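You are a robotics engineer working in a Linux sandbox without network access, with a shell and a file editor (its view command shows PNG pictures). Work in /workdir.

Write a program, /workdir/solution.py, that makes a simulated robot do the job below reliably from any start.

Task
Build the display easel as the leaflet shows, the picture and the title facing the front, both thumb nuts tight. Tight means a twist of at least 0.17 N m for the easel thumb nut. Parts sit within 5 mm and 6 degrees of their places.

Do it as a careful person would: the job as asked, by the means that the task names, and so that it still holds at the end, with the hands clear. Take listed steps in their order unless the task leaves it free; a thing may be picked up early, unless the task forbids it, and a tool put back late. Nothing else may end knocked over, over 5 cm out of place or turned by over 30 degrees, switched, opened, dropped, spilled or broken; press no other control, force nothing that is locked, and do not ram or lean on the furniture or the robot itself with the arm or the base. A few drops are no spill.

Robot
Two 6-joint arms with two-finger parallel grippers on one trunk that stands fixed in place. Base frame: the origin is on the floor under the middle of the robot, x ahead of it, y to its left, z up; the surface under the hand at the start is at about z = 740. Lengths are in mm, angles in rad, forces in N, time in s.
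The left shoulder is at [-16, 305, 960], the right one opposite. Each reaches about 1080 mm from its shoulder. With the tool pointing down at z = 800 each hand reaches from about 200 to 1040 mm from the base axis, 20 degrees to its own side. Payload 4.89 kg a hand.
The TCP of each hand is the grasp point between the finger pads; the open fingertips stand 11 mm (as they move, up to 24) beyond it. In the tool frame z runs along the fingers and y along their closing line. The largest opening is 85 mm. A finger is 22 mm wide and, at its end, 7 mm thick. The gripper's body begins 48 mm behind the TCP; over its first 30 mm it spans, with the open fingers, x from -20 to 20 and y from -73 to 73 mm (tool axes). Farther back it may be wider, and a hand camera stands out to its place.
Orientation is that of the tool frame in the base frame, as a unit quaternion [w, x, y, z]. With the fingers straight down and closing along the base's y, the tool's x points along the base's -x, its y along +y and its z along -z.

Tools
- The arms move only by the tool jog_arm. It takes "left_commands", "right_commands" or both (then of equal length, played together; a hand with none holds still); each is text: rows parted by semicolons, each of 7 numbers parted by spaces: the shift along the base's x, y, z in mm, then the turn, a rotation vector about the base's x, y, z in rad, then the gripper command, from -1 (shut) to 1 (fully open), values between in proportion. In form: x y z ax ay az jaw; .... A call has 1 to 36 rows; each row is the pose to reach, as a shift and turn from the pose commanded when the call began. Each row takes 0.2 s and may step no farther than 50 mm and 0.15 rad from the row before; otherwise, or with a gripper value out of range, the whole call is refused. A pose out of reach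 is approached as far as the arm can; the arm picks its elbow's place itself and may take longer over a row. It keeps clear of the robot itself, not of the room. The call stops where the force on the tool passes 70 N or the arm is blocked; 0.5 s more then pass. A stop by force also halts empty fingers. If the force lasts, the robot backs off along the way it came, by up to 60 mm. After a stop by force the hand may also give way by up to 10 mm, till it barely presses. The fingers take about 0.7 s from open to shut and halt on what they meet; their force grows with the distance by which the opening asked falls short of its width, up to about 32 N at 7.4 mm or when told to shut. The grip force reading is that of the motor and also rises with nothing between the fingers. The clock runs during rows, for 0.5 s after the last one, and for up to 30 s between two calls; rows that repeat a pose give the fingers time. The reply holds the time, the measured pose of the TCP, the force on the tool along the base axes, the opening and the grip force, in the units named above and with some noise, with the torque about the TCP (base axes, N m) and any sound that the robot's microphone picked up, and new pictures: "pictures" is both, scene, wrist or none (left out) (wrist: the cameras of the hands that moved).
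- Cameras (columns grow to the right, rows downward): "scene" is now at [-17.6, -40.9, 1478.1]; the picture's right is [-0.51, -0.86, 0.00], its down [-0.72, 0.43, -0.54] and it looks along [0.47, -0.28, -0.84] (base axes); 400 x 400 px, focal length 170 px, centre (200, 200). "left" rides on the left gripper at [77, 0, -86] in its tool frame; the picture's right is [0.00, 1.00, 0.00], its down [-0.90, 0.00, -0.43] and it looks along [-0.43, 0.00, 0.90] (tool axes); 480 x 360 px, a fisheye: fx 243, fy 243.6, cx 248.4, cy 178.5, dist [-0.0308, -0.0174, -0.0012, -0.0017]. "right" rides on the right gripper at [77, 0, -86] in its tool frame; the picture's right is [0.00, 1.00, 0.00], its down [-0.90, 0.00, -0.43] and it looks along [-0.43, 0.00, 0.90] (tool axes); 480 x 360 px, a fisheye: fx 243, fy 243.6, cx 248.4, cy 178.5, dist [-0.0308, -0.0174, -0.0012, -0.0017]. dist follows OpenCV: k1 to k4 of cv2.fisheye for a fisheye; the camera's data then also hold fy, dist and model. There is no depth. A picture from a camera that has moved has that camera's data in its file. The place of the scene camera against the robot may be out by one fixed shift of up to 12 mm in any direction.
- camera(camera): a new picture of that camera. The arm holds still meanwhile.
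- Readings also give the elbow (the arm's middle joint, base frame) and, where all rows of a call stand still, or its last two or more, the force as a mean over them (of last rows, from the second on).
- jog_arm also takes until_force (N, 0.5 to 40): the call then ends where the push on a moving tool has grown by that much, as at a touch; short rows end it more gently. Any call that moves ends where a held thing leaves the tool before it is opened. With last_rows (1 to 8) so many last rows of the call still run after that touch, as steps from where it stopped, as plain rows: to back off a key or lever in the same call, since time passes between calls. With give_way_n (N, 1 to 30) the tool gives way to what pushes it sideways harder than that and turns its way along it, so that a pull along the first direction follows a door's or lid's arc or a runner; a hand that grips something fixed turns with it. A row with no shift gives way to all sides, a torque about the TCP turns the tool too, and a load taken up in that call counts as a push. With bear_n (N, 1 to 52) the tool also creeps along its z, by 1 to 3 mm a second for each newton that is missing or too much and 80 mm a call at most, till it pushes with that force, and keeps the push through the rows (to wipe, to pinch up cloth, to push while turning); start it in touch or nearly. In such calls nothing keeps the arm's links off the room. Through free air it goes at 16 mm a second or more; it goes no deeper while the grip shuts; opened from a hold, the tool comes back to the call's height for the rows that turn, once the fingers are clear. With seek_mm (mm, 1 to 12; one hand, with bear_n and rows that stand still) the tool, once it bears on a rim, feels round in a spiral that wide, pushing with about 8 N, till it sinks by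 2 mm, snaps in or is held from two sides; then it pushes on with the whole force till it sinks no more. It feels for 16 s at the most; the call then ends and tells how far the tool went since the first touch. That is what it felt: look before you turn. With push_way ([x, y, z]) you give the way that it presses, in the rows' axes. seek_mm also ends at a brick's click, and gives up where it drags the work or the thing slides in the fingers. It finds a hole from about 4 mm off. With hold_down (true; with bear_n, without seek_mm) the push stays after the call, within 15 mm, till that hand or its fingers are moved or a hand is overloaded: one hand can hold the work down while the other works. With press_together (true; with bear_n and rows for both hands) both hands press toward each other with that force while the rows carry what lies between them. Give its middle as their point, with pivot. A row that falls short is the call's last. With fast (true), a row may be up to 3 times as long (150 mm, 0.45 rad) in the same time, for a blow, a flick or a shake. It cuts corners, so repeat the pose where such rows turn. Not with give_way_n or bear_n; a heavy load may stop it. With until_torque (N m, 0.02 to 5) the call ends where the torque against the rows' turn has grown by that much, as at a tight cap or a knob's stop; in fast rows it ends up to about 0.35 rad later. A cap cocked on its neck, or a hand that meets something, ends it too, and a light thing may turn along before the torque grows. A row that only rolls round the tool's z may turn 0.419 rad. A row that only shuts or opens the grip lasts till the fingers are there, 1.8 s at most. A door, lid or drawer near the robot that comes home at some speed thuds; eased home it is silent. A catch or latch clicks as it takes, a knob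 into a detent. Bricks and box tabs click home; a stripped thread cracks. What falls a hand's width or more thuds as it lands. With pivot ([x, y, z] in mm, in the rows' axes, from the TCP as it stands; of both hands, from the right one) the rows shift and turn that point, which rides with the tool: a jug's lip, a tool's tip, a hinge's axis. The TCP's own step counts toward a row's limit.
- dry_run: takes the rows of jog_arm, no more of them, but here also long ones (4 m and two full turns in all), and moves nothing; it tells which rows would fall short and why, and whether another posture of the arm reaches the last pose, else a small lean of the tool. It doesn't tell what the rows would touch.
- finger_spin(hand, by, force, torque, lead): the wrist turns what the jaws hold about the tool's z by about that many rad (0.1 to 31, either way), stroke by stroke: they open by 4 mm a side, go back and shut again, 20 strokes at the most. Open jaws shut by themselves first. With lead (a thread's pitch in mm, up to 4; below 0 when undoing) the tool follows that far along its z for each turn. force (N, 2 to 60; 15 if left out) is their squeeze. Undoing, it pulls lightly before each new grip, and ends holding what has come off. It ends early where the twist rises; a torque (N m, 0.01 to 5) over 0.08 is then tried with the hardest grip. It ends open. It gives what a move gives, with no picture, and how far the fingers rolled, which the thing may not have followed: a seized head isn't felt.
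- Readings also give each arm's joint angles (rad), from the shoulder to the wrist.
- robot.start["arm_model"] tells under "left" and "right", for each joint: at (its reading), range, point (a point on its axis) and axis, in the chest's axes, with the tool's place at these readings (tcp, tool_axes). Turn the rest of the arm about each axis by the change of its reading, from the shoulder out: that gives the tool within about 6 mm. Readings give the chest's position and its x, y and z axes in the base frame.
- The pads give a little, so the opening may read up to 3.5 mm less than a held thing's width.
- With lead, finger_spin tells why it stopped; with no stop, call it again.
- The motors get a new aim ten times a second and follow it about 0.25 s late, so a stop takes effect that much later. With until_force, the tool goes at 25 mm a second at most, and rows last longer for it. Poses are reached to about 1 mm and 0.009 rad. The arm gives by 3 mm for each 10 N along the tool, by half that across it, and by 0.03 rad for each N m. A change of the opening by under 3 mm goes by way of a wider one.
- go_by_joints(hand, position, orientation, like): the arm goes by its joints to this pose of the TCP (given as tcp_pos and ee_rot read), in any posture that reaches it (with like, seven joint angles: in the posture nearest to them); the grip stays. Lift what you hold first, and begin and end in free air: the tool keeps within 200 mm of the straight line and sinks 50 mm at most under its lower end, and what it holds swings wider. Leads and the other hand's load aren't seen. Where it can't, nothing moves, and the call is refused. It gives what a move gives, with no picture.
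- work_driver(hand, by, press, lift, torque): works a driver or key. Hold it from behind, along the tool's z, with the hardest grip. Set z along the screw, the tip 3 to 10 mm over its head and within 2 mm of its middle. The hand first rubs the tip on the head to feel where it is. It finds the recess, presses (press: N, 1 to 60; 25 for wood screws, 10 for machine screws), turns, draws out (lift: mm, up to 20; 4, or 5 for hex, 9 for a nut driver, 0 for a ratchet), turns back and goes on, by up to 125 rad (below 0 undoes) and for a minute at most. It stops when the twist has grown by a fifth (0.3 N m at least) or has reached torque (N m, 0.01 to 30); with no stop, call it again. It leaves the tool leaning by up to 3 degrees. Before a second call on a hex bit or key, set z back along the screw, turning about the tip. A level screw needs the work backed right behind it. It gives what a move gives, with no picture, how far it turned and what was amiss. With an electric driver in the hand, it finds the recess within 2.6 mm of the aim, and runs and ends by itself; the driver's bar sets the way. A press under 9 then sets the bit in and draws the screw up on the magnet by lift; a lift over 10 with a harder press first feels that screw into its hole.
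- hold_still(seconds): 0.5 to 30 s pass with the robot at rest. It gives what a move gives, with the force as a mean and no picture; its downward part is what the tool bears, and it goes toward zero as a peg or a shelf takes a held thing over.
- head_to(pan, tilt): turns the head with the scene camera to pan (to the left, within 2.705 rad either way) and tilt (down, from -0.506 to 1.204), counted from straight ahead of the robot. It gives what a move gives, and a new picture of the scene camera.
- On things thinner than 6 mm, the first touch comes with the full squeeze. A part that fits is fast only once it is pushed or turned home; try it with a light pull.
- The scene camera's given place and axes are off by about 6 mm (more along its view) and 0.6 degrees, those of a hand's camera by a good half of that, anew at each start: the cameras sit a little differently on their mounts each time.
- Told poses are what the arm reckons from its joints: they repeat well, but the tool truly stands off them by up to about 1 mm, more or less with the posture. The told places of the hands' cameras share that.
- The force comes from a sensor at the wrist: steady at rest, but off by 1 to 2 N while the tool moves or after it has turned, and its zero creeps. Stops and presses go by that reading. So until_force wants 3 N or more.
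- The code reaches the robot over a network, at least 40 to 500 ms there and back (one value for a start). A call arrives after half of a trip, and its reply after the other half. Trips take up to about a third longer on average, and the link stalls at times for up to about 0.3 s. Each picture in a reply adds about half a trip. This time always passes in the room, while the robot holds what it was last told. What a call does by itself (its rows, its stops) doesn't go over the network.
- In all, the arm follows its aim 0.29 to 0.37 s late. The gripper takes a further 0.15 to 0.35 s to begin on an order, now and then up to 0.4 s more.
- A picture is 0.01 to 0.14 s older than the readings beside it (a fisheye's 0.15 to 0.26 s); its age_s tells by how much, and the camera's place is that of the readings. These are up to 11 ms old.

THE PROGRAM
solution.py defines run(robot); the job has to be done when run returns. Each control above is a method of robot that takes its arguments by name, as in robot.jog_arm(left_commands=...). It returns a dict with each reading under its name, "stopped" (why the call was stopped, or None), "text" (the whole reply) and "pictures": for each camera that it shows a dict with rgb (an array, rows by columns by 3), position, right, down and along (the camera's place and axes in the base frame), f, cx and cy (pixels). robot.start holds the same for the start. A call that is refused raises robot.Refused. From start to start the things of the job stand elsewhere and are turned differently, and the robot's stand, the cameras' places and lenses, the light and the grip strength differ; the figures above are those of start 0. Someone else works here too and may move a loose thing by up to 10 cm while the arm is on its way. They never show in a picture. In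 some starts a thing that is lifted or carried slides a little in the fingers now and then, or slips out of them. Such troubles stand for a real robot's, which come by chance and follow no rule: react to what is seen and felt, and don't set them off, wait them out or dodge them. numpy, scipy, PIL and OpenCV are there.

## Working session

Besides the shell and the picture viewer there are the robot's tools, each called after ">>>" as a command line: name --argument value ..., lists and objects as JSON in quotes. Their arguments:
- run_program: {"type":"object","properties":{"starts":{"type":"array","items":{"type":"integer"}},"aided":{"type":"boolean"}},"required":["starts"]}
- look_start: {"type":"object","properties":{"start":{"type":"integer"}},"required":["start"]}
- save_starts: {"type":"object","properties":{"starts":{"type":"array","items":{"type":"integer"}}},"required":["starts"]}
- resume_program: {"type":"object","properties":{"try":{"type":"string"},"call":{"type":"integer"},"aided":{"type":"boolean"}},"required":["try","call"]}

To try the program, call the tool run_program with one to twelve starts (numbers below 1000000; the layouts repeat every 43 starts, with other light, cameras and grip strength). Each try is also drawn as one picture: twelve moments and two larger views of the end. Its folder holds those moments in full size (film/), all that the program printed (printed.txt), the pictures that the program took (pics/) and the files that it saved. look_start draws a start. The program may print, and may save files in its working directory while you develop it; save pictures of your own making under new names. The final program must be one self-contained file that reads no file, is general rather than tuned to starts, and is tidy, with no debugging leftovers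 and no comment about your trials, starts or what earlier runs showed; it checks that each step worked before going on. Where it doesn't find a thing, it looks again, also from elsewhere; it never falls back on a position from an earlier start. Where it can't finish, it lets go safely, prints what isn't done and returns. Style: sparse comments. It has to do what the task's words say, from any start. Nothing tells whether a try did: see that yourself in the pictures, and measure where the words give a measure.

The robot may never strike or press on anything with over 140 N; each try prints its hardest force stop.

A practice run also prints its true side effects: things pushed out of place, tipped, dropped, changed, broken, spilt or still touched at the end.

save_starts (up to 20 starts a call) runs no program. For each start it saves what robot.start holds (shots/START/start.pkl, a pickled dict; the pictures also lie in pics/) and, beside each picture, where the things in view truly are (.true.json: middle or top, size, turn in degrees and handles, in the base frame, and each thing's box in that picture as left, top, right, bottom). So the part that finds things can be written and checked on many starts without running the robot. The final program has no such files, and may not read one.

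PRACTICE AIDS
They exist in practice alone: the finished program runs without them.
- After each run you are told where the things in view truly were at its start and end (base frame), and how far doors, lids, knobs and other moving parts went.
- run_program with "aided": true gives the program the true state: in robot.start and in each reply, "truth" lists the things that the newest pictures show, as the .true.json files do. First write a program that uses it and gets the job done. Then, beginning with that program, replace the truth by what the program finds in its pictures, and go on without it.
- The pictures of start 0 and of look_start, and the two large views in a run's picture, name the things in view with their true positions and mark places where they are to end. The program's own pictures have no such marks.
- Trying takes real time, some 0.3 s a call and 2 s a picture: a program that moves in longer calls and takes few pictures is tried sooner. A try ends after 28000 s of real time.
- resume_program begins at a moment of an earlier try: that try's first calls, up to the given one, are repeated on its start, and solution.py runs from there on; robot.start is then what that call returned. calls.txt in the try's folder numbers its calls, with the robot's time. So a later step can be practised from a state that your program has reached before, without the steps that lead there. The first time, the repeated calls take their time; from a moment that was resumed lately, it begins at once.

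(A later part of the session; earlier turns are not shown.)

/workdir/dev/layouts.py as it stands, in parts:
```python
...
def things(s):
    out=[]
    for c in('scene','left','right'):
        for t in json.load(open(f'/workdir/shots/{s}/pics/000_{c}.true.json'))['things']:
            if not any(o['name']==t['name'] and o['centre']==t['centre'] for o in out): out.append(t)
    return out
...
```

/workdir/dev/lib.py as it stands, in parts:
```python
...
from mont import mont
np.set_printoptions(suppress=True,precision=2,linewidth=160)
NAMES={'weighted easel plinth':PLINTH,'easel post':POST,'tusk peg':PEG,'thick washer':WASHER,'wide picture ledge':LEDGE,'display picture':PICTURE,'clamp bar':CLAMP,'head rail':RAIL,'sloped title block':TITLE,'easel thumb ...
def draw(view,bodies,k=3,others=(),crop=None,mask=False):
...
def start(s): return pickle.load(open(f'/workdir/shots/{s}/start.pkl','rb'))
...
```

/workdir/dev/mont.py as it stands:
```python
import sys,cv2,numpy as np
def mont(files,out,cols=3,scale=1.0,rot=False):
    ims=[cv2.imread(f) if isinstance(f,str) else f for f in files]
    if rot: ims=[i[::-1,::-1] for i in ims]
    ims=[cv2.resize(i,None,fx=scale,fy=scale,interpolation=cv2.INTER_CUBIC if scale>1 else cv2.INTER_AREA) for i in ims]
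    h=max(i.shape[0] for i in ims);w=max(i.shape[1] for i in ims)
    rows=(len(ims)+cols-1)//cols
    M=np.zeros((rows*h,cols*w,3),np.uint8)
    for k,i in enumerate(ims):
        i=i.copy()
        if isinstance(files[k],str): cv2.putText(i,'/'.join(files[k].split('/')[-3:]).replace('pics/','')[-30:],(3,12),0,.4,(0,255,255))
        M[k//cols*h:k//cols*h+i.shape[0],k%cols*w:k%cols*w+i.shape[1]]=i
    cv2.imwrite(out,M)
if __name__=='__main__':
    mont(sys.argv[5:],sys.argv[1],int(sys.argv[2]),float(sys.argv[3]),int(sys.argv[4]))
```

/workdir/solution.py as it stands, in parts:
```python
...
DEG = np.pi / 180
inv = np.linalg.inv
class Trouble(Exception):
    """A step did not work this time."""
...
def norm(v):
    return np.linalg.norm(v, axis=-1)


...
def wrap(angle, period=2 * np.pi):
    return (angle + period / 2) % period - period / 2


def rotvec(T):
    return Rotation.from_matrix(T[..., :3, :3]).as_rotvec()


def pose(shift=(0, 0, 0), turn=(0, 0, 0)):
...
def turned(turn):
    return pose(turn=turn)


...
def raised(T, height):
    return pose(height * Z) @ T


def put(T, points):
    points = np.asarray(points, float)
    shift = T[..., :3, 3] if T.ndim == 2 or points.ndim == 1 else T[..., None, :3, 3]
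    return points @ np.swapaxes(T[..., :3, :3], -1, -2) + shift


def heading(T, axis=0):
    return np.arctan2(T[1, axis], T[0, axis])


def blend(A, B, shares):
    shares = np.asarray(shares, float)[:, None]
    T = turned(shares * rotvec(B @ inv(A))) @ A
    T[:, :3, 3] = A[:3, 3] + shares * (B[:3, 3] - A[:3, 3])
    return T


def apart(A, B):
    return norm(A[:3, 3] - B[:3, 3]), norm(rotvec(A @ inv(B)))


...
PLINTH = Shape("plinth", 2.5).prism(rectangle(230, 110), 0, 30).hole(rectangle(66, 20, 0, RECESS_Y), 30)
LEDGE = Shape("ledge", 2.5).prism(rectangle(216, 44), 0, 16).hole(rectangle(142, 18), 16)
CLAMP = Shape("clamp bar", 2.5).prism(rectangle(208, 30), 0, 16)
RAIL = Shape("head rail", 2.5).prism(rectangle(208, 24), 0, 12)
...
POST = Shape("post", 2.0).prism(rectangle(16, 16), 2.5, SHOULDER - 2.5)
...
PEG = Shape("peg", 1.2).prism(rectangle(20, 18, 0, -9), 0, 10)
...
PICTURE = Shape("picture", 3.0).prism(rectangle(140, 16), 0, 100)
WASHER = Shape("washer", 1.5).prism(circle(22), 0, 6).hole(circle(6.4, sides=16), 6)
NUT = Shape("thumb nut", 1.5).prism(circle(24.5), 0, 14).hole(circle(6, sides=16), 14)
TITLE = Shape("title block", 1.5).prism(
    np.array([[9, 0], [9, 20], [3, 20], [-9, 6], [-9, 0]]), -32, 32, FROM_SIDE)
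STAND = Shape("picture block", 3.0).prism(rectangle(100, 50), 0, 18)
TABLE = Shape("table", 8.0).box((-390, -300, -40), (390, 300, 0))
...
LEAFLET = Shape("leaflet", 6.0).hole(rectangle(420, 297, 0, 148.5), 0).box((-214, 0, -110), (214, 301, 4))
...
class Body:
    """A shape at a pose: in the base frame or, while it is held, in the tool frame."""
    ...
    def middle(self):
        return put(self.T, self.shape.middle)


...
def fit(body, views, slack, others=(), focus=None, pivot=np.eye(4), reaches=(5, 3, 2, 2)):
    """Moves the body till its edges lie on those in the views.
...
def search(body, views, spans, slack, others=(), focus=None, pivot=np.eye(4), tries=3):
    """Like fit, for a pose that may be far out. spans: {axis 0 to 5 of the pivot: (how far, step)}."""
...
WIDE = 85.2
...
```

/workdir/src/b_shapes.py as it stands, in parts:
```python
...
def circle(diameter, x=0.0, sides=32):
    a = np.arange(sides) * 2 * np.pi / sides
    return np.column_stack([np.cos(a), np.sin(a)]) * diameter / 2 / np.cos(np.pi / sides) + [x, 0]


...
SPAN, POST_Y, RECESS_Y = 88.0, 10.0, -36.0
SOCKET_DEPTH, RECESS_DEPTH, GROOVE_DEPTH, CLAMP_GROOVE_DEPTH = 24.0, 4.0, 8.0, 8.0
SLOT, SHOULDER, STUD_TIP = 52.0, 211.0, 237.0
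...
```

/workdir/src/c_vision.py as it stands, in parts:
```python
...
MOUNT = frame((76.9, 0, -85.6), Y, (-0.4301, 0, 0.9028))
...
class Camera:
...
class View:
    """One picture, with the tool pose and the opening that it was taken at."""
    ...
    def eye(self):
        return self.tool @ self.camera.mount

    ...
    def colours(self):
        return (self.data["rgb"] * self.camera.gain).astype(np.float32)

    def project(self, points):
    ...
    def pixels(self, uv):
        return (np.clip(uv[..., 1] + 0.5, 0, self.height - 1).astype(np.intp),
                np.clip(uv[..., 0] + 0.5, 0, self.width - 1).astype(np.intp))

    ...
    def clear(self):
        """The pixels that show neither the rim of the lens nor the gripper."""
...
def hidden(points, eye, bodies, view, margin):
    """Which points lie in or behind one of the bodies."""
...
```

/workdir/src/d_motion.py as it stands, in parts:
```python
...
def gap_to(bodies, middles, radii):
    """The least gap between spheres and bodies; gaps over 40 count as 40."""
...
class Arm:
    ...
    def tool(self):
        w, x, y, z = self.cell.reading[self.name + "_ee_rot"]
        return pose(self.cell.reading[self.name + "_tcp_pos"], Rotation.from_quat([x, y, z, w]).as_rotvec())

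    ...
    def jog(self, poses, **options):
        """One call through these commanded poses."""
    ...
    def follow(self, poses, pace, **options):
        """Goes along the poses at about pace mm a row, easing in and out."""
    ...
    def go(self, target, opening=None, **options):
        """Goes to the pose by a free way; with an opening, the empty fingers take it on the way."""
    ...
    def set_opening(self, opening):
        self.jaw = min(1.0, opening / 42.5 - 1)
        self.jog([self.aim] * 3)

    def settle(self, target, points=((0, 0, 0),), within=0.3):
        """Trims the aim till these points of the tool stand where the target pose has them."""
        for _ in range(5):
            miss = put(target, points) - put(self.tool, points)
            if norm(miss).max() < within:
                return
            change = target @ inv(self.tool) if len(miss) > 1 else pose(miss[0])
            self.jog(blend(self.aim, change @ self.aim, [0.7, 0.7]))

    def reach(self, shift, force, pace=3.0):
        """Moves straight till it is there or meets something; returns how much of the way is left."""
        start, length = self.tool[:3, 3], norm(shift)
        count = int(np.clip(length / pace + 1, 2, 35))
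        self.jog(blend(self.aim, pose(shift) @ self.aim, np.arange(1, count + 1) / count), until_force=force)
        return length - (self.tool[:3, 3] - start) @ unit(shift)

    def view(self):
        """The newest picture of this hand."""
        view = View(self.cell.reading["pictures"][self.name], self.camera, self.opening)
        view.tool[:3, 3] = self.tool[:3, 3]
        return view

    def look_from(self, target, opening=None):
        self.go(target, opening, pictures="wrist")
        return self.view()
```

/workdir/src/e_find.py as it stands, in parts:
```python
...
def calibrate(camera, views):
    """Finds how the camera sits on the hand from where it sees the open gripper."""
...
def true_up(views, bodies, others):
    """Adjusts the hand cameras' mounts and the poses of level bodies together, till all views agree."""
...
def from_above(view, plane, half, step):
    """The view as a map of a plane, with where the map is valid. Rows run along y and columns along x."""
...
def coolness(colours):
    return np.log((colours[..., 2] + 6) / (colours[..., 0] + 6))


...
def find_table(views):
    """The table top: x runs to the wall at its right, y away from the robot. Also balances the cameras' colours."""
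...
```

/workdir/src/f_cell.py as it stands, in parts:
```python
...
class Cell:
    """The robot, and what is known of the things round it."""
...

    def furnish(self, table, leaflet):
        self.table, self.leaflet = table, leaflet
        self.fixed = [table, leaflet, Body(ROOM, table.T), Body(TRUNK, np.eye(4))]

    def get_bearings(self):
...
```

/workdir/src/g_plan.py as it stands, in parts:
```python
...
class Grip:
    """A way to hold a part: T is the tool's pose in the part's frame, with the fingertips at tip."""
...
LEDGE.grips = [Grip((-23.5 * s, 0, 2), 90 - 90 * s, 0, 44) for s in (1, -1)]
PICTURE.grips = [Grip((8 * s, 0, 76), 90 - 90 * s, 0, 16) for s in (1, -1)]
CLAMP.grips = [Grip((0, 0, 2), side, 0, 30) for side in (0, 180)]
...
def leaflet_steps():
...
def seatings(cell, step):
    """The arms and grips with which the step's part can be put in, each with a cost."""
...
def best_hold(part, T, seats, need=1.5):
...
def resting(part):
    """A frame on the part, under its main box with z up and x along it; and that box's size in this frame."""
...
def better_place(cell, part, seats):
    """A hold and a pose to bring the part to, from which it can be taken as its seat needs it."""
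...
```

```bash
cd /workdir
cat > src/h_work.py <<'E'

# ---------------------------------------------------------------- handling

def level_pivot(body):
    return inv(body.T) @ pose(body.middle)


def confirm(cell, part, view):
    """Trims the pose of a loose part from close by; it may have been moved since it was last seen."""
    yaw = 0 if part.shape in (WASHER, NUT) else 0.05
    seen = search(Body(part.shape, part.T), [view], {0: (6, 1.5), 1: (6, 1.5)}, [3, 3, 0.3, 0, 0, yaw],
                  [b for b in cell.loose + cell.built if b is not part], pivot=level_pivot(part))
    log('confirm', part.shape.name, seen.middle - part.middle, '%.2f %.0f' % (seen.match, seen.seen), err(cell, seen))  #D
    if seen.match < 0.5:
        raise Trouble(f"the {part.shape.name} is not where it was")
    part.T = seen.T


def pick(cell, part, hold):
    arm = hold.arm
    confirm(cell, part, arm.look_from(raised(part.T @ hold.hand, HOVER), hold.opening))
    at = part.T @ hold.hand
    drop = min(resting(part)[1][2], 24) + 5
    arm.follow([raised(at, drop)], 16)
    arm.settle(raised(at, drop))
    if arm.reach(-drop * Z, 6) > 2.5:
        arm.follow([raised(at, HOVER)], 16)
        raise Trouble(f"the fingers met something on the way to the {part.shape.name}")
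    arm.set_opening(0)
    note(arm, 'shut')  #D
    if not -3.6 < arm.opening - hold.grip.width < 2:
        arm.set_opening(max(hold.opening, arm.opening + 8))
        arm.follow([raised(at, HOVER)], 16)
        raise Trouble(f"the fingers missed the {part.shape.name}")
    arm.load = Body(part.shape, pose((inv(arm.tool) @ at)[:3, 3] * [1, 0, 1]) @ inv(hold.grip.T), held=True)
    arm.load.width = arm.opening
    cell.loose = [b for b in cell.loose if b is not part]
    arm.follow([raised(arm.aim, 35)], 12)
    note(arm, 'lifted')  #D


def set_down(cell, part, hold, T):
    arm, at = hold.arm, T @ hold.hand
    arm.load.T = inv(hold.hand)
    arm.go(raised(at, 35))
    arm.follow([raised(at, 10)], 12)
    arm.reach(-12 * Z, 5, 2)
    arm.aim = arm.tool
    arm.set_opening(hold.opening)
    arm.load, part.T = None, T
    cell.loose.append(part)
    arm.follow([raised(at, HOVER)], 16)


def slide(cell, part, hold, T):
    arm = hold.arm
    confirm(cell, part, arm.look_from(raised(part.T @ hold.hand, HOVER), hold.opening))
    arm.follow([raised(part.T @ hold.hand, 8)], 16)
    arm.reach(-18 * Z, 5, 1.5)
    note(arm, 'touch')  #D
    end = T @ inv(part.T) @ arm.aim
    count = int(np.clip(apart(arm.aim, end)[0] / 6, 12, 34))
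    arm.jog(blend(arm.aim, end, np.r_[0, np.linspace(0, 1, count)]), bear_n=6, push_way=[0, 0, -1])
    note(arm, 'slid')  #D
    part.T = T
    arm.follow([raised(arm.aim, HOVER)], 16, pictures="wrist")
    log(err(cell, part))  #D
    confirm(cell, part, arm.view())


def see_load(arm, view):
    """Trims the pose of the held part, which may have slid in the fingers."""
    load = arm.load
    T0 = load.T  #D
    fit(load, [view], [1, 0.3, 1, 0.003, 0.03, 0.003], pivot=inv(load.T) @ pose(15 * Z))
    D = pose(-15 * Z) @ load.T @ inv(T0) @ pose(15 * Z); log(' inhand', D[:3, 3], rotvec(D) / DEG, '%.2f %.0f' % (load.match, load.seen), err(arm.cell, Body(load.shape, arm.tool @ load.T)))  #D


def see_seat(cell, step, views, load):
    fit(cell.plinth, views, [2, 2, 0.5, 0, 0, 0.02], cell.built + [load])
    log(' plinth', cell.plinth.middle, '%.2f %.2f %.0f' % (heading(cell.plinth.T) / DEG, cell.plinth.match, cell.plinth.seen))  #D
    return cell.plinth.T @ step.seat


def put_in(cell, step, arm):
    seat, views = cell.plinth.T @ step.seat, []
    way = seat[:3, :3] @ step.way
    for gap in (30, 6):
        target = pose(-(step.travel + gap) * way) @ seat @ inv(arm.load.T)
        arm.follow([target], 10, pictures="wrist") if views else arm.go(target, pictures="wrist")
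        views.append(arm.view())
        see_load(arm, views[-1])
        seat = see_seat(cell, step, views, arm.load)
    arm.settle(pose(-(step.travel + 4) * way) @ seat @ inv(arm.load.T))
    left = arm.reach((step.travel + 7) * way, 6, 2) - 3
    note(arm, 'in %.1f' % left)  #D
    if left > step.travel - 4 and step.shape not in (NUT, PEG, TITLE):
        arm.jog([arm.aim] * 3, bear_n=8, seek_mm=3, push_way=list(way))
        note(arm, 'sought')  #D
    arm.jog([arm.aim] * 3, pictures="wrist")  #D
    log(' at', (inv(seat) @ arm.tool @ arm.load.T)[:3, 3], err(cell, Body(step.shape, seat)))  #D
    if step.shape is NUT:
        cell.call("finger_spin", hand=arm.name, by=31, force=20, torque=0.25, lead=1.5)
        note(arm, 'spun'); log(err(cell, Body(step.shape, seat)))  #D
    arm.aim = arm.tool
    arm.set_opening(arm.opening + 16)
    arm.load = None
    cell.built.append(Body(step.shape, seat))
    arm.follow([pose(seat[:3, :3] @ step.way_out) @ arm.aim], 12, pictures="wrist")
    log(' DONE', *[err(cell, b) for b in cell.built[:3] + cell.built[-1:]])  #D


def do_step(cell, step):
    for _ in range(3):
        seats = seatings(cell, step)
        parts = [b for b in cell.loose if b.shape is step.shape]
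        options = [(hold, part) for part in parts if (hold := best_hold(part, part.T, seats))]
        if not options:
            hold, T = better_place(cell, parts[0], seats)
            log('rearrange', hold.arm.name, 'carry' if hold.grip else 'slide', put(T, step.shape.middle) - parts[0].middle)  #D
            if hold.grip:
                pick(cell, parts[0], hold)
                set_down(cell, parts[0], hold, T)
            else:
                slide(cell, parts[0], hold, T)
            continue
        hold, part = min(options, key=lambda o: o[0].cost)
        pick(cell, part, hold)
        return put_in(cell, step, hold.arm)
E
python3 - <<'E'
p='/workdir/src/d_motion.py';s=open(p).read()
i=s.index("    def settle");j=s.index("    def reach")
s=s[:i]+'''    def settle(self, target):
        """Trims the aim till the tool stands at the target, as nearly as its joints allow."""
        for _ in range(3):
            shift, turn = apart(self.tool, target)
            if shift < 0.7 and turn < 0.008:
                return
            self.jog(blend(self.aim, target @ inv(self.tool) @ self.aim, [1 - 0.3 / max(shift, 1)] * 2))

'''+s[j:]
open(p,'w').write(s)
p='/workdir/src/f_cell.py';s=open(p).read()
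s=s.replace('''    def furnish''','''    def under(self, part):
        """What the part rests on."""
        foot = put(part.T, part.shape.corners)[:, 2].min()
        below = np.array([[*part.middle[:2], foot - 2]])
        return [self.table] + [b for b in self.loose + self.built if b is not part and gap_to([b], below, 0) < 0]

    def furnish''')
open(p,'w').write(s)
E
cat > dev/build.sh <<'E'
#!/bin/bash
# usage: build.sh final | build.sh [extra dev files...]
cd /workdir
python3 - "$@" <<'P'
import glob,sys
final=sys.argv[1:]==['final']
parts=[open(f).read().strip('\n') for f in sorted(glob.glob('src/[a-z]_*.py'))+([] if final else sys.argv[1:])]
text='\n\n\n'.join(parts)+'\n'
if final: text=''.join(l for l in text.splitlines(True) if not l.rstrip().endswith('#D'))
open('solution.py','w').write(text)
P
python3 -m py_compile solution.py && wc -l solution.py; rm -rf __pycache__
E
cat > dev/hook.py <<'E'
import pickle
np.set_printoptions(suppress=True,precision=1,linewidth=160)
NAMES={'weighted easel plinth':PLINTH,'easel post':POST,'tusk peg':PEG,'thick washer':WASHER,'wide picture ledge':LEDGE,'display picture':PICTURE,'clamp bar':CLAMP,'head rail':RAIL,'sloped title block':TITLE,'easel thumb nut':NUT,'grooved picture block':STAND}
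def truth_bodies(T):
    B=[]
    for t in T:
        s=NAMES.get(t['name'])
        if s is None: continue
        R=turned(Z*t['yaw']*DEG)
        if s is POST and t['tilt']>45: R=R@turned(-X*np.pi/2)
        B.append(Body(s,pose(t['centre'])@R@pose(-s.middle)))
    return B
LOG=[];STATES={};LF=open('log.txt','w')
def log(*a): print(*a,file=LF,flush=True)
_call=Cell.call
def call(self,name,**kw):
    r=_call(self,name,**kw);LOG.append((name,kw,r));return r
Cell.call=call
def err(cell,b):
    c=[t for t in cell.reading.get('truth') or [] if NAMES.get(t['name']) is b.shape]
    if not c: return ''
    t=min(c,key=lambda t:norm(t['centre']-b.middle))
    return f"true{b.T[:3,:3].T@(t['centre']-b.middle)} y{wrap(t['yaw']-heading(b.T)/DEG,180):.0f} t{t['tilt']}"
def note(arm,tag):
    r=arm.cell.reading;log(' '+tag,'#%d'%len(LOG),arm.name[0],arm.tool[:3,3],'w',arm.opening,'F',arm.force,'M',r[arm.name+'_moment'],*[l.replace("the force on the tool changed by as much as was asked; the commanded pose now lies on the row's line, as far along as the tool got",'touch') for l in r['text'].split('\n') if not l.startswith(('left_','right_','left j','right j','chest','head','time'))])
def keep(cell,k):
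    STATES[k]=dict(call=len(LOG),table=cell.table.T,leaflet=cell.leaflet.T,loose=[(b.shape.name,b.T) for b in cell.loose],built=[(b.shape.name,b.T) for b in cell.built],arms=[(a.aim,a.jaw,a.camera.mount,a.camera.gain) for a in cell.arms])
def restore(cell,s):
    by={x.name:x for x in NAMES.values()}
    cell.furnish(Body(TABLE,s['table']),Body(LEAFLET,s['leaflet']))
    cell.loose=[Body(by[n],T) for n,T in s['loose']];cell.built=[Body(by[n],T) for n,T in s['built']];cell.plinth=cell.built[0]
    for a,v in zip(cell.arms,s['arms']): a.aim,a.jaw,a.camera.mount,a.camera.gain=v
    LOG.extend([('old',{},{})]*s['call'])
E
cat > dev/x2.py <<'E'
def run(robot):
  try:
    cell=Cell(robot);first=0
    if RESUME:
        first=RESUME[1];restore(cell,pickle.load(open(RESUME[0]+'/log.pkl','rb'))[2][first])
    else:
        views=cell.get_bearings()
        cell.loose=truth_bodies(cell.reading['truth'])
        for b in cell.loose: fit(b,views,[3,3,0,0,0,.05],cell.loose,pivot=level_pivot(b))
        true_up(views,[b for b in cell.loose if b.shape not in(STAND,TITLE,PICTURE)],cell.loose)
        cell.plinth=cell.loose.pop(0);cell.built=[cell.plinth]
    for k,step in list(enumerate(leaflet_steps()))[first:LAST+1]:
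        keep(cell,k);log('==',k,step.name,'call',len(LOG));do_step(cell,step)
    keep(cell,k+1);log('== end call',len(LOG))
  except Trouble as e: log('TROUBLE',e);print(e)
  finally: pickle.dump((robot.start,LOG,STATES),open('log.pkl','wb'))
E
echo "RESUME=None;LAST=4" > tmp/cfg.py; dev/build.sh dev/hook.py tmp/cfg.py dev/x2.py; sed -i 's/^np.set_printoptions/log=lambda *a:None;err=note=log\nnp.set_printoptions/' dev/lib.py
```

```text
1291 solution.py
```

>>> run_program --starts '[24]' --aided true

```text
start 24: the program ran to its end; ended at 205 s after 79 calls; force stops 0; side effects: none; picture: runs/010_start24/film.png
truly, at the start (base frame, mm): weighted easel plinth middle [619.0, -400.0, 755.0], turned -75.0 degrees; easel post middle [597.0, -240.0, 748.0], turned -91.0 degrees; tusk peg middle [481.0, -343.0, 745.0], turned -84.0 degrees; thick washer middle [396.0, -206.0, 743.0], turned 156.0 degrees; easel post middle [590.0, -192.0, 748.0], turned -84.0 degrees; tusk peg middle [391.0, -359.0, 745.0], turned 173.0 degrees; thick washer middle [400.0, -526.0, 743.0], turned -128.0 degrees; wide picture ledge middle [481.0, -608.0, 748.0], turned 2.0 degrees; display picture middle [505.0, -114.0, 796.0], turned 24.0 degrees; clamp bar middle [574.0, -670.0, 748.0], turned -3.0 degrees; head rail middle [572.0, -740.0, 746.0], turned -7.0 degrees; sloped title block middle [470.0, -413.0, 750.0], turned -58.0 degrees; easel thumb nut middle [403.0, -437.0, 747.0], turned 60.0 degrees; easel thumb nut middle [465.0, -535.0, 747.0], turned 95.0 degrees; grooved picture block middle [505.0, -114.0, 749.0], turned 24.0 degrees
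truly, at the end (base frame, mm): weighted easel plinth middle [619.0, -400.0, 755.0], turned -75.0 degrees; easel post middle [606.0, -313.0, 864.0], turned -75.0 degrees; tusk peg middle [603.0, -314.0, 797.0], turned -75.0 degrees; thick washer middle [396.0, -206.0, 743.0], turned 156.0 degrees; easel post middle [651.0, -483.0, 864.0], turned -75.0 degrees; tusk peg middle [649.0, -484.0, 797.0], turned -75.0 degrees; thick washer middle [400.0, -526.0, 743.0], turned -128.0 degrees; wide picture ledge middle [630.0, -398.0, 810.0], turned -75.0 degrees; display picture middle [505.0, -114.0, 796.0], turned 24.0 degrees; clamp bar middle [574.0, -670.0, 748.0], turned -3.0 degrees; head rail middle [572.0, -740.0, 746.0], turned -7.0 degrees; sloped title block middle [470.0, -413.0, 750.0], turned -58.0 degrees; easel thumb nut middle [403.0, -437.0, 747.0], turned 60.0 degrees; easel thumb nut middle [465.0, -535.0, 747.0], turned 95.0 degrees; easel leaflet middle [834.0, -339.0, 873.0], turned -90.0 degrees; grooved picture block middle [505.0, -114.0, 749.0], turned 24.0 degrees
```

```bash
cd /workdir; cat runs/010*/log.txt
```

```text
== 0 right post call 6
confirm post [-0.4 -0.3  0.1] 1.00 158 true[-1.5 -0.7 -0.4] y0 t90
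 shut #11 r [ 585.9 -194.1  766.7] w 15.9 F [-0.4 -0.4  0.2] M [0.04, 0.02, -0.01]
 lifted #12 r [ 586.  -194.2  802. ] w 15.9 F [-0.4 -0.2 -0.4] M [0.02, -0.05, -0.02]
 inhand [-0.5 -0.2  0.4] [ 0.   0.  -0.1] 0.94 117 true[-1.4 -1.3 -0.8] y0 t0
 plinth [ 619.9 -401.4  754.8] -75.10 0.97 190
 inhand [ 0.  -0.   0.3] [-0.  -0.3  0. ] 0.92 116 true[-1.6 -0.2 -0.7] y0 t0
 plinth [ 619.5 -401.4  755.1] -75.13 0.93 426
 in -0.5 #17 r [ 632.5 -489.4  860.4] w 15.9 F [ 0.1 -0.4  0.2] M [0.02, -0.01, 0.03] stopped in row 16 (right hand): touch
 at [ 0.4  0.4 -0.9] true[-1.1 -0.5 -0.9] y0 t0
 DONE true[-1.5 -0.2 -0.1] y0 t0 true[-2.1 -0.3 -1.9] y0 t0 true[-2.1 -0.3 -1.9] y0 t0
== 1 left post call 20
confirm post [-0.8  0.   0.2] 0.97 178 true[-1.  -0.6 -0.1] y-0 t90
 shut #26 r [ 586.2 -240.6  767.4] w 15.9 F [-0.2 -0.   0. ] M [-0.03, 0.0, 0.02]
 lifted #27 r [ 586.1 -240.9  802.6] w 15.9 F [ 0.  0. -1.] M [0.0, 0.03, -0.01]
 inhand [ 0.7 -0.2  0.8] [-0.  0.  0.] 0.91 121 true[-1.1 -0.6  0.1] y0 t0
 plinth [ 619.3 -401.1  755.1] -75.44 0.93 109
 inhand [ 0.3 -0.   0.6] [-0.   0.1  0. ] 0.89 123 true[-1.4 -1.1  0.8] y1 t0
 plinth [ 619.2 -401.3  755.2] -75.41 0.95 245
 in -2.5 #33 r [ 587.5 -318.6  854.5] w 15.9 F [ 0.4  0.2 -0.3] M [0.04, -0.02, 0.03]
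 at [ 0.6  0.9 -2.1] true[-0.7 -0.5 -0.9] y0 t0
 DONE true[-1.3  0.2 -0.2] y0 t0 true[-2.1 -0.3 -1.9] y0 t0 true[-0.7 -0.5 -1.9] y0 t0 true[-0.7 -0.5 -1.9] y0 t0
== 2 right peg call 36
confirm peg [-0.6  0.3 -0.1] 0.73 68 true[-0.3 -1.6  0.9] y0 t0
 shut #41 r [ 392.6 -334.6  766.8] w 20.0 F [0.2 0.3 0. ] M [-0.02, 0.01, 0.0]
 lifted #42 r [ 392.4 -334.4  801.4] w 20.0 F [-0.2  0.1 -0.6] M [-0.05, -0.02, 0.01]
 inhand [-0.5 -0.2 -0.1] [ 0.  -0.3  0. ] 0.75 46 true[-1.6 -0.8  0.2] y-0 t1
 plinth [ 619.3 -401.3  754.7] -75.02 0.72 290
 inhand [-0.1  0.   0.2] [-0.   0.3 -0. ] 0.58 46 true[-1.5 -0.7  0. ] y-1 t1
 plinth [ 619.6 -401.2  754.6] -75.03 0.72 595
 in -1.7 #47 r [ 624.8 -490.8  819.7] w 20.0 F [-2.2 -0.9 -0.1] M [-0.01, 0.07, 0.0]
 at [-0.1  1.3 -0.5] true[-1.1  1.2 -0.6] y0 t1
 DONE true[-1.3 -0.3  0.4] y0 t0 true[-2.1 -0.3 -1.9] y0 t0 true[-0.7 -0.5 -1.9] y0 t0 true[-1.6 -0.7 -0.6] y0 t3
== 3 left peg call 50
confirm peg [ 1.2  0.5 -0.1] 0.88 68 true[-1.  -1.2  0.9] y0 t0
 shut #57 r [ 456.2 -346.6  767.2] w 20.0 F [-0.5  0.1  0.5] M [0.01, -0.02, 0.01]
 lifted #58 r [ 456.2 -346.6  801.6] w 20.0 F [-0.6 -0.1 -0.4] M [0.01, -0.11, -0.02]
 inhand [-0.6  0.  -0.2] [-0.   0.8 -0. ] 0.47 46 true[-0.8 -1.4  0.7] y0 t0
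 plinth [ 620.  -401.4  754.8] -75.18 0.72 281
 inhand [-0.3 -0.1  0.1] [ 0.  -0.3  0. ] 0.64 46 true[-0.8 -1.7  0.7] y0 t1
 plinth [ 619.9 -401.4  754.8] -75.18 0.69 581
 in -2.1 #62 r [ 580.2 -321.   820.1] w 20.0 F [-2.8 -0.5 -0.3] M [-0.06, 0.05, -0.01]
 at [ 0.1  2.2 -0.3] true[-1.5  0.2  0.2] y0 t1
 DONE true[-1.6 -0.6  0.2] y0 t0 true[-2.1 -0.3 -1.9] y0 t0 true[-0.7 -0.5 -1.9] y0 t0 true[-0.8 -1.  -0.8] y0 t3
== 4 ledge call 65
confirm ledge [-0.   0.1  0.5] 0.94 336 true[-0.6  1.5  0.3] y-0 t0
 shut #70 r [ 504.9 -608.1  763.9] w 44.1 F [-0.2  0.5  0.2] M [-0.09, -0.04, 0.01]
 lifted #71 r [ 505.2 -608.2  799.2] w 44.1 F [ 0.   0.3 -1.5] M [-0.05, -0.04, -0.01]
 inhand [ 0.8 -0.2 -0.2] [-0.  -0.2  0.3] 0.94 249 true[-1.3  0.5  0. ] y0 t1
 plinth [ 619.9 -401.4  754.8] -75.18 0.00 0
 inhand [ 0. -0. -0.] [-0. -0.  0.] 0.92 249 true[-0.7 -0.3  0.3] y0 t1
 plinth [ 619.9 -401.4  754.8] -75.18 0.00 0
 in -1.2 #76 r [ 636.9 -422.3  825.7] w 44.1 F [-0.4 -0.2  3.5] M [-0.01, 0.05, -0.02]
 at [ 0.3  0.8 -0.7] true[-0.7  0.6 -0.5] y0 t0
 DONE true[-1.6 -0.6  0.2] y0 t0 true[-1.1 -0.5 -1.9] y0 t0 true[-0.7 -0.5 -1.9] y0 t0 true[-0.7  0.6 -0.5] y0 t0
== end call 79
```

```bash
cd /workdir && echo "RESUME=('/workdir/runs/010_start24',5);LAST=12" > tmp/cfg.py; dev/build.sh dev/hook.py tmp/cfg.py dev/x2.py
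```

```text
1291 solution.py
```

>>> resume_program --try "010_start24" --call 79 --aided true

```text
start 24: the program ran to its end; ended at 265 s after 17 calls; force stops 0; side effects: none; picture: runs/011_start24/film.png
truly, at the start (base frame, mm): weighted easel plinth middle [619.0, -400.0, 755.0], turned -75.0 degrees; easel post middle [597.0, -240.0, 748.0], turned -91.0 degrees; tusk peg middle [481.0, -343.0, 745.0], turned -84.0 degrees; thick washer middle [396.0, -206.0, 743.0], turned 156.0 degrees; easel post middle [590.0, -192.0, 748.0], turned -84.0 degrees; tusk peg middle [391.0, -359.0, 745.0], turned 173.0 degrees; thick washer middle [400.0, -526.0, 743.0], turned -128.0 degrees; wide picture ledge middle [481.0, -608.0, 748.0], turned 2.0 degrees; display picture middle [505.0, -114.0, 796.0], turned 24.0 degrees; clamp bar middle [574.0, -670.0, 748.0], turned -3.0 degrees; head rail middle [572.0, -740.0, 746.0], turned -7.0 degrees; sloped title block middle [470.0, -413.0, 750.0], turned -58.0 degrees; easel thumb nut middle [403.0, -437.0, 747.0], turned 60.0 degrees; easel thumb nut middle [465.0, -535.0, 747.0], turned 95.0 degrees; grooved picture block middle [505.0, -114.0, 749.0], turned 24.0 degrees
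truly, at the end (base frame, mm): weighted easel plinth middle [619.0, -400.0, 755.0], turned -75.0 degrees; easel post middle [606.0, -313.0, 864.0], turned -75.0 degrees; tusk peg middle [602.0, -313.0, 797.0], turned -75.0 degrees; thick washer middle [396.0, -206.0, 743.0], turned 156.0 degrees; easel post middle [651.0, -483.0, 864.0], turned -75.0 degrees; tusk peg middle [647.0, -484.0, 797.0], turned -75.0 degrees; thick washer middle [400.0, -526.0, 743.0], turned -128.0 degrees; wide picture ledge middle [628.0, -397.0, 810.0], turned -75.0 degrees; display picture middle [628.0, -395.0, 865.0], turned -75.0 degrees; clamp bar middle [605.0, -619.0, 748.0], turned -18.0 degrees; head rail middle [572.0, -740.0, 746.0], turned -7.0 degrees; sloped title block middle [470.0, -413.0, 750.0], turned -58.0 degrees; easel thumb nut middle [403.0, -437.0, 747.0], turned 60.0 degrees; easel thumb nut middle [465.0, -535.0, 747.0], turned 95.0 degrees; easel leaflet middle [834.0, -339.0, 873.0], turned -90.0 degrees
the clamp bar is not where it was
```

```bash
cd /workdir; cat runs/011*/log.txt | grep -v plinth
```

```text
== 5 picture call 79
confirm picture [ 1.7 -1.2 -0. ] 0.92 103 true[-1.1  1.2  0. ] y-0 t0
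 shut #84 r [ 499.4 -117.9  846.4] w 15.9 F [ 0.2 -0.2  0.7] M [0.01, 0.05, 0.03]
 lifted #85 r [ 498.9 -118.   881.2] w 15.9 F [ 0.5 -0.4 -1.1] M [0.04, 0.07, -0.02]
 inhand [-0.2 -0.3  1.1] [-0.  -0.1  0. ] 0.86 62 true[-0.8  0.7  0.9] y-0 t0
 inhand [-0.5 -0.1  0.3] [-0.  -1.   0.1] 0.80 61 true[-2.1 -0.2  1.8] y0 t0
 in 6.9 #91 r [ 626.5 -389.7  918.1] w 15.9 F [-0.4  0.4  0.5] M [-0.07, -0.07, 0.01] stopped in row 6 (right hand): touch
 sought #92 r [ 627.5 -390.5  915.1] w 15.9 F [-0.5 -0.1  6.5] M [0.1, -0.13, 0.13] the right tool went since the first touch: [1.1, -0.7, -3.0]
 at [-2.6  0.1  3.9] true[-3.2 -0.   5.7] y0 t3
 DONE true[-0.6  0.   1.4] y0 t0 true[-1.1 -0.5 -1.9] y0 t0 true[-0.7 -0.5 -1.9] y0 t0 true[-3.2 -0.   5.7] y0 t3
== 6 clamp bar call 95
confirm clamp bar [4.9 6.3 0. ] 0.10 210 true[22.2 48.2  0.8] y-14 t0
TROUBLE the clamp bar is not where it was
```

```bash
cd /workdir && ls runs/011_start24/pics/*.png | xargs -n1 basename | tr '\n' ' '; ls runs/010_start24/pics/*.png | xargs -n1 basename | tr '\n' ' '; cd dev; python3 - <<'E'
from lib import *
_,L,V=load(10);_,L2,V2=load(11);print(list(V2))
mont([draw(v,[],1) for v in (V[14],V[44],V[74],V2[list(V2)[-5]],V2[list(V2)[-4]],V2[95])],'/workdir/tmp/a.png',3,1)
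E
```

```text
106_right.png 107_right.png 116_right.png 117_right.png 123_right.png 125_right.png 126_right.png 000_left.png 000_right.png 000_scene.png 001_right.png 002_right.png 004_right.png 005_right.png 007_left.png 008_left.png 012_right.png 020_right.png 022_right.png 026_right.png 028_right.png 030_right.png 041_right.png 042_right.png 048_right.png 050_right.png 053_right.png 061_right.png 063_right.png 067_right.png 069_right.png 070_right.png 080_right.png 081_right.png 085_right.png 088_right.png 089_right.png 096_right.png 098_right.png 103_right.png 105_right.png ['right', 80, 87, 88, 93, 95, 96]Traceback (most recent call last):
  File "<stdin>", line 3, in <module>
KeyError: 74
```

View /workdir/tmp/a.png

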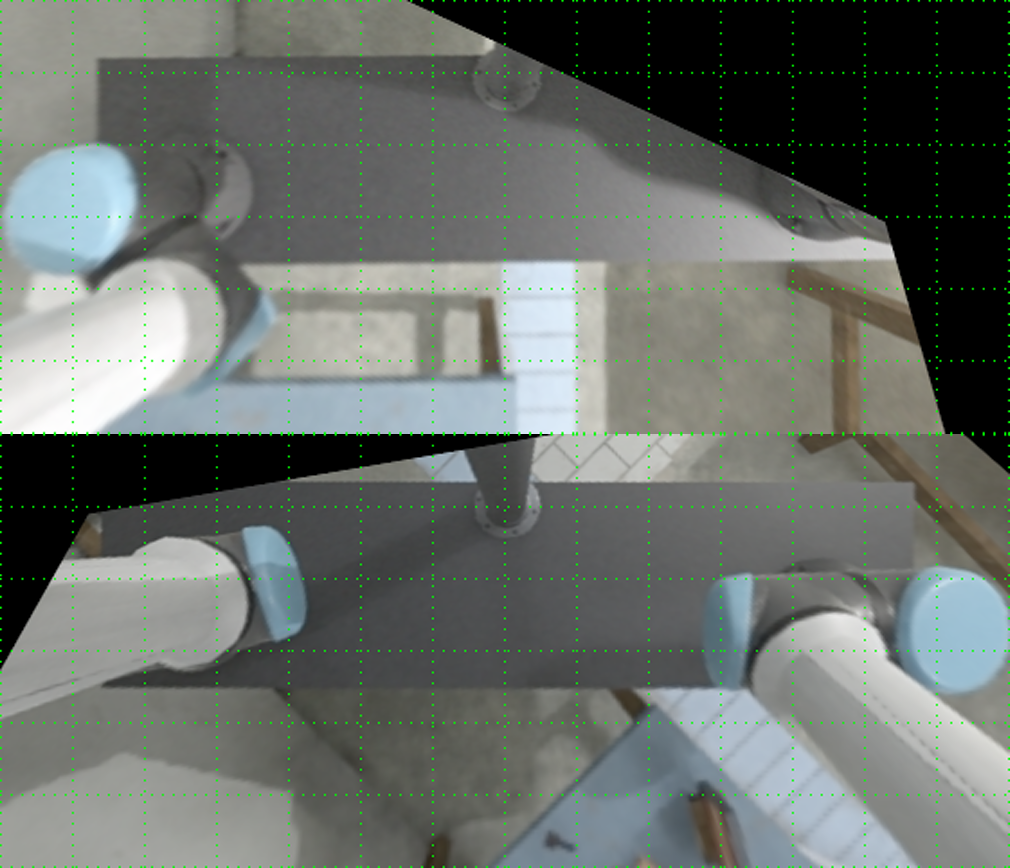

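```bash
cd /workdir && A=runs/010_start24/pics; B=runs/011_start24/pics; python3 dev/mont.py tmp/a.png 3 1 0 $A/022_right.png $A/063_right.png $A/098_right.png $B/117_right.png $B/123_right.png $B/125_right.png
```

```text
(no output)
```

View /workdir/tmp/a.png

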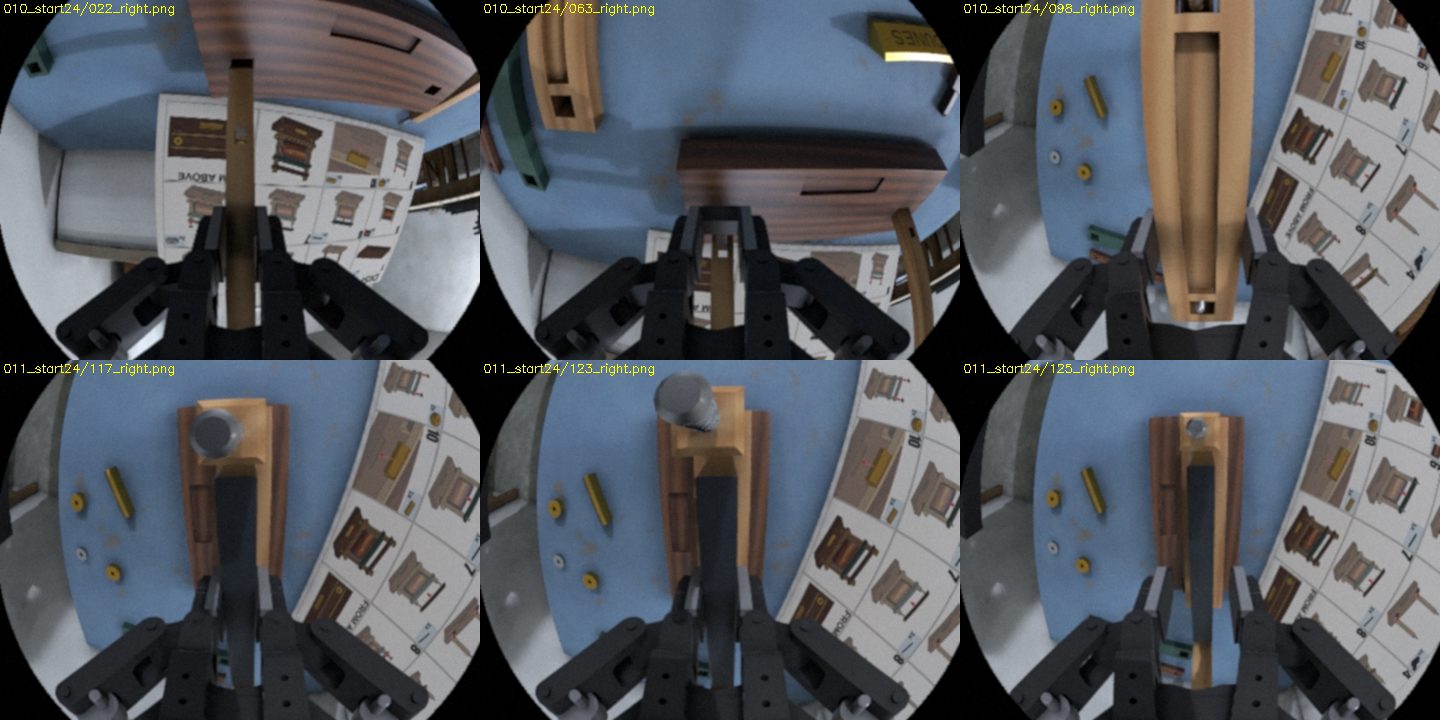

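```bash
cd /workdir && python3 - <<'E'
p='src/h_work.py';s=open(p).read()
s=s.replace("[1, 0.3, 1, 0.003, 0.03, 0.003]","[1, 0.3, 0.5, 0.002, 0.002, 0.002]")
s=s.replace('''    return cell.plinth.T @ step.seat

''','''    seat = cell.plinth.T @ step.seat
    if step.shape in (WASHER, NUT):
        post = min((b for b in cell.built if b.shape is POST), key=lambda b: norm(b.middle - seat[:3, 3]))
        search(post, views, {0: (3, 1), 1: (3, 1)}, [2, 2, 1, 0, 0, 0], cell.built + [load], focus=lambda p: p[:, 2] > SHOULDER)
        log(' stud', post.T[:3, 3] - seat[:3, 3] * [1, 1, 0], '%.2f %.0f' % (post.match, post.seen))  #D
        if post.match > 0.5:
            seat[:2, 3] = post.T[:2, 3]
    return seat

''',1)
s=s.replace('''@ seat @ inv(arm.load.T)
        arm.follow([target], 10''','''@ seat @ inv(arm.load.T)
        if step.shape in (WASHER, NUT):
            target = target @ pose(-(65 if gap > 10 else 22) * X)
        arm.follow([target], 10''')
s=s.replace('''    arm.settle(pose(-(step.travel + 4) * way) @ seat @ inv(arm.load.T))
''','''    target = pose(-(step.travel + 4) * way) @ seat @ inv(arm.load.T)
    arm.follow([target], 8)
    arm.settle(target)
    log(' miss', arm.tool[:3, 3] - target[:3, 3])  #D
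''')
open(p,'w').write(s)
p='src/g_plan.py';s=open(p).read()
s=s.replace("Grip((8 * s, 0, 76)","Grip((16 * s, 0, 76)")
open(p,'w').write(s)
E
cat >> dev/x2.py <<'E'
_confirm=confirm
def confirm(cell,part,view):
    try: _confirm(cell,part,view)
    except Trouble:
        part.T=min((b for b in truth_bodies(cell.reading['truth']) if b.shape is part.shape),key=lambda b:norm(b.middle-part.middle)).T;_confirm(cell,part,view)
E
dev/build.sh dev/hook.py tmp/cfg.py dev/x2.py
```

```text
1308 solution.py
```

>>> resume_program --try "010_start24" --call 79 --aided true

```text
start 24: the program ran to its end; ended at 264 s after 24 calls; force stops 0; side effects: none; picture: runs/012_start24/film.png
truly, at the start (base frame, mm): weighted easel plinth middle [619.0, -400.0, 755.0], turned -75.0 degrees; easel post middle [597.0, -240.0, 748.0], turned -91.0 degrees; tusk peg middle [481.0, -343.0, 745.0], turned -84.0 degrees; thick washer middle [396.0, -206.0, 743.0], turned 156.0 degrees; easel post middle [590.0, -192.0, 748.0], turned -84.0 degrees; tusk peg middle [391.0, -359.0, 745.0], turned 173.0 degrees; thick washer middle [400.0, -526.0, 743.0], turned -128.0 degrees; wide picture ledge middle [481.0, -608.0, 748.0], turned 2.0 degrees; display picture middle [505.0, -114.0, 796.0], turned 24.0 degrees; clamp bar middle [574.0, -670.0, 748.0], turned -3.0 degrees; head rail middle [572.0, -740.0, 746.0], turned -7.0 degrees; sloped title block middle [470.0, -413.0, 750.0], turned -58.0 degrees; easel thumb nut middle [403.0, -437.0, 747.0], turned 60.0 degrees; easel thumb nut middle [465.0, -535.0, 747.0], turned 95.0 degrees; grooved picture block middle [505.0, -114.0, 749.0], turned 24.0 degrees
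truly, at the end (base frame, mm): weighted easel plinth middle [619.0, -400.0, 755.0], turned -75.0 degrees; easel post middle [606.0, -313.0, 864.0], turned -75.0 degrees; tusk peg middle [603.0, -314.0, 797.0], turned -75.0 degrees; thick washer middle [396.0, -206.0, 743.0], turned 156.0 degrees; easel post middle [651.0, -483.0, 864.0], turned -75.0 degrees; tusk peg middle [649.0, -484.0, 797.0], turned -75.0 degrees; thick washer middle [400.0, -526.0, 743.0], turned -128.0 degrees; wide picture ledge middle [630.0, -398.0, 810.0], turned -75.0 degrees; display picture middle [629.0, -398.0, 862.0], turned -75.0 degrees; clamp bar middle [605.0, -619.0, 748.0], turned -18.0 degrees; head rail middle [572.0, -740.0, 746.0], turned -7.0 degrees; sloped title block middle [470.0, -413.0, 750.0], turned -58.0 degrees; easel thumb nut middle [403.0, -437.0, 747.0], turned 60.0 degrees; easel thumb nut middle [465.0, -535.0, 747.0], turned 95.0 degrees; easel leaflet middle [834.0, -339.0, 873.0], turned -90.0 degrees
the fingers missed the clamp bar
```

```bash
cd /workdir; cat runs/012*/log.txt | grep -v 'plinth\|shut\|lifted' | sed 's/DONE.*true/DONE true/'
```

```text
== 5 picture call 79
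confirm picture [ 1.4 -1.3  0. ] 0.92 106 true[-0.8  1.2 -0. ] y-0 t0
 inhand [-0.1 -0.1  0.2] [ 0. -0.  0.] 0.73 65 true[-1.3 -0.6  0.2] y0 t0
 inhand [ 0.3 -0.   0.2] [0. 0. 0.] 0.46 67 true[-1.4 -0.7  0.8] y0 t0
 miss [-0.2  0.2  0. ]
 in 8.5 #93 r [ 625.  -382.   918.8] w 15.9 F [-0.3  0.   1.4] M [-0.02, 0.0, -0.01] stopped in row 5 (right hand): touch
 sought #94 r [ 626.5 -383.5  912.6] w 15.9 F [-0.8 -0.1  5.5] M [0.07, -0.03, 0.0] the right tool went since the first touch: [1.5, -1.2, -5.9] stopped in row 3 (right hand): it sank and bears again, or is held from two sides; the commanded pose is now the measured one
 at [1.5 0.9 2.3] true[0.3 1.2 2.9] y0 t0
 DONE true[0.  0.2 2.9] y0 t0
== 6 clamp bar call 97
confirm clamp bar [-0.4 -0.1  0.2] 0.92 212 true[-0.4  2.   0.6] y-0 t0
TROUBLE the fingers missed the clamp bar
```

```bash
cd /workdir && sed -i 's/CLAMP_GROOVE_DEPTH = 24.0, 4.0, 8.0, 8.0/CLAMP_GROOVE_DEPTH = 24.0, 4.0, 6.0, 6.0/' src/b_shapes.py && cd dev && cat > t_col.py <<'E'
from lib import *
from layouts import things
from ba import truth_bodies
D={};SV={}
for s in range(46):
    d=start(s);c=d['pictures']
    V=[View(c['scene'],Camera(np.eye(4)))]
    for h in('left','right'):
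        cam=Camera(MOUNT);v=View(c[h],cam,WIDE);calibrate(cam,[v]);V.append(v)
    t=find_table(V);B=truth_bodies(things(s))
    for v in V[1:]:
        col,valid,_=from_above(v,t.T,(380,290),6);cool=coolness(col);m=valid&(abs(cool-.47)<.15);lum=np.median(col[m].sum(1))
        f=lambda c:np.c_[np.log((c[:,0]+6)/(c[:,1]+6)),np.log((c[:,2]+6)/(c[:,1]+6)),np.log((c.sum(1)+18)/lum)]
        D.setdefault('table',[]).append(f(col[m][::100]))
        for b in B:
            L,(l,w,h)=resting(b);P=np.random.uniform(-.33,.33,(20,3))*[l,w,0]+[0,0,h+.3];P=put(b.T@L,P)
            px=v.pixels(v.project(P));ok=v.clear[px]&~hidden(P,v.eye[:3,3],[x for x in B if x is not b],v,2)&(norm(P-v.eye[:3,3])<480)
            D.setdefault(b.shape.name,[]).append(f(v.colours[px][ok]))
ims=[]
for k,v in D.items():
    v=np.vstack(v);print('%-14s'%k,np.median(v,0),np.percentile(v,5,0),np.percentile(v,95,0))
    im=np.full((200,200,3),255,np.uint8);im[100]=200;im[:,100]=200
    for p in v: cv2.circle(im,(int(100+p[0]*140),int(100-p[1]*70)),0,(0,0,0))
    cv2.putText(im,k,(2,12),0,.4,(0,0,255));ims.append(im)
mont(ims,'/workdir/tmp/a.png',6)
E
python3 t_col.py
```

```text
table          [-0.27  0.19  0.05] [-0.29  0.15 -0.49] [-0.21  0.21  0.28]
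plinth         [ 0.23 -0.16 -0.32] [ 0.08 -0.22 -0.55] [ 0.28 -0.   -0.01]
post           [ 0.13 -0.27  0.19] [ 0.06 -0.33 -0.3 ] [ 0.18 -0.18  0.36]
peg            [-0.01  0.04 -0.61] [-0.1  -0.02 -0.81] [ 0.06  0.12 -0.04]
washer         [-0.1   0.06  0.08] [-0.16  0.03 -0.77] [-0.08  0.11  0.66]
ledge          [ 0.16 -0.26 -0.06] [ 0.11 -0.35 -0.45] [ 0.22 -0.19  0.23]
picture        [-0.14  0.11 -0.49] [-0.19  0.07 -0.7 ] [-0.1   0.15  0.09]
clamp bar      [-0.35 -0.04 -0.36] [-0.4  -0.08 -0.68] [-0.3  -0.01 -0.18]
head rail      [ 0.21 -0.15 -0.51] [ 0.16 -0.21 -0.86] [ 0.26 -0.09 -0.29]
title block    [ 0.11 -0.66 -0.32] [-0.22 -0.94 -0.6 ] [0.16 0.15 0.24]
thumb nut      [ 0.11 -0.73  0.04] [-0.06 -1.36 -0.63] [ 0.19 -0.23  0.58]
picture block  [ 0.13 -0.27 -0.84] [ 0.1  -0.34 -1.21] [ 0.19 -0.22 -0.09]
```

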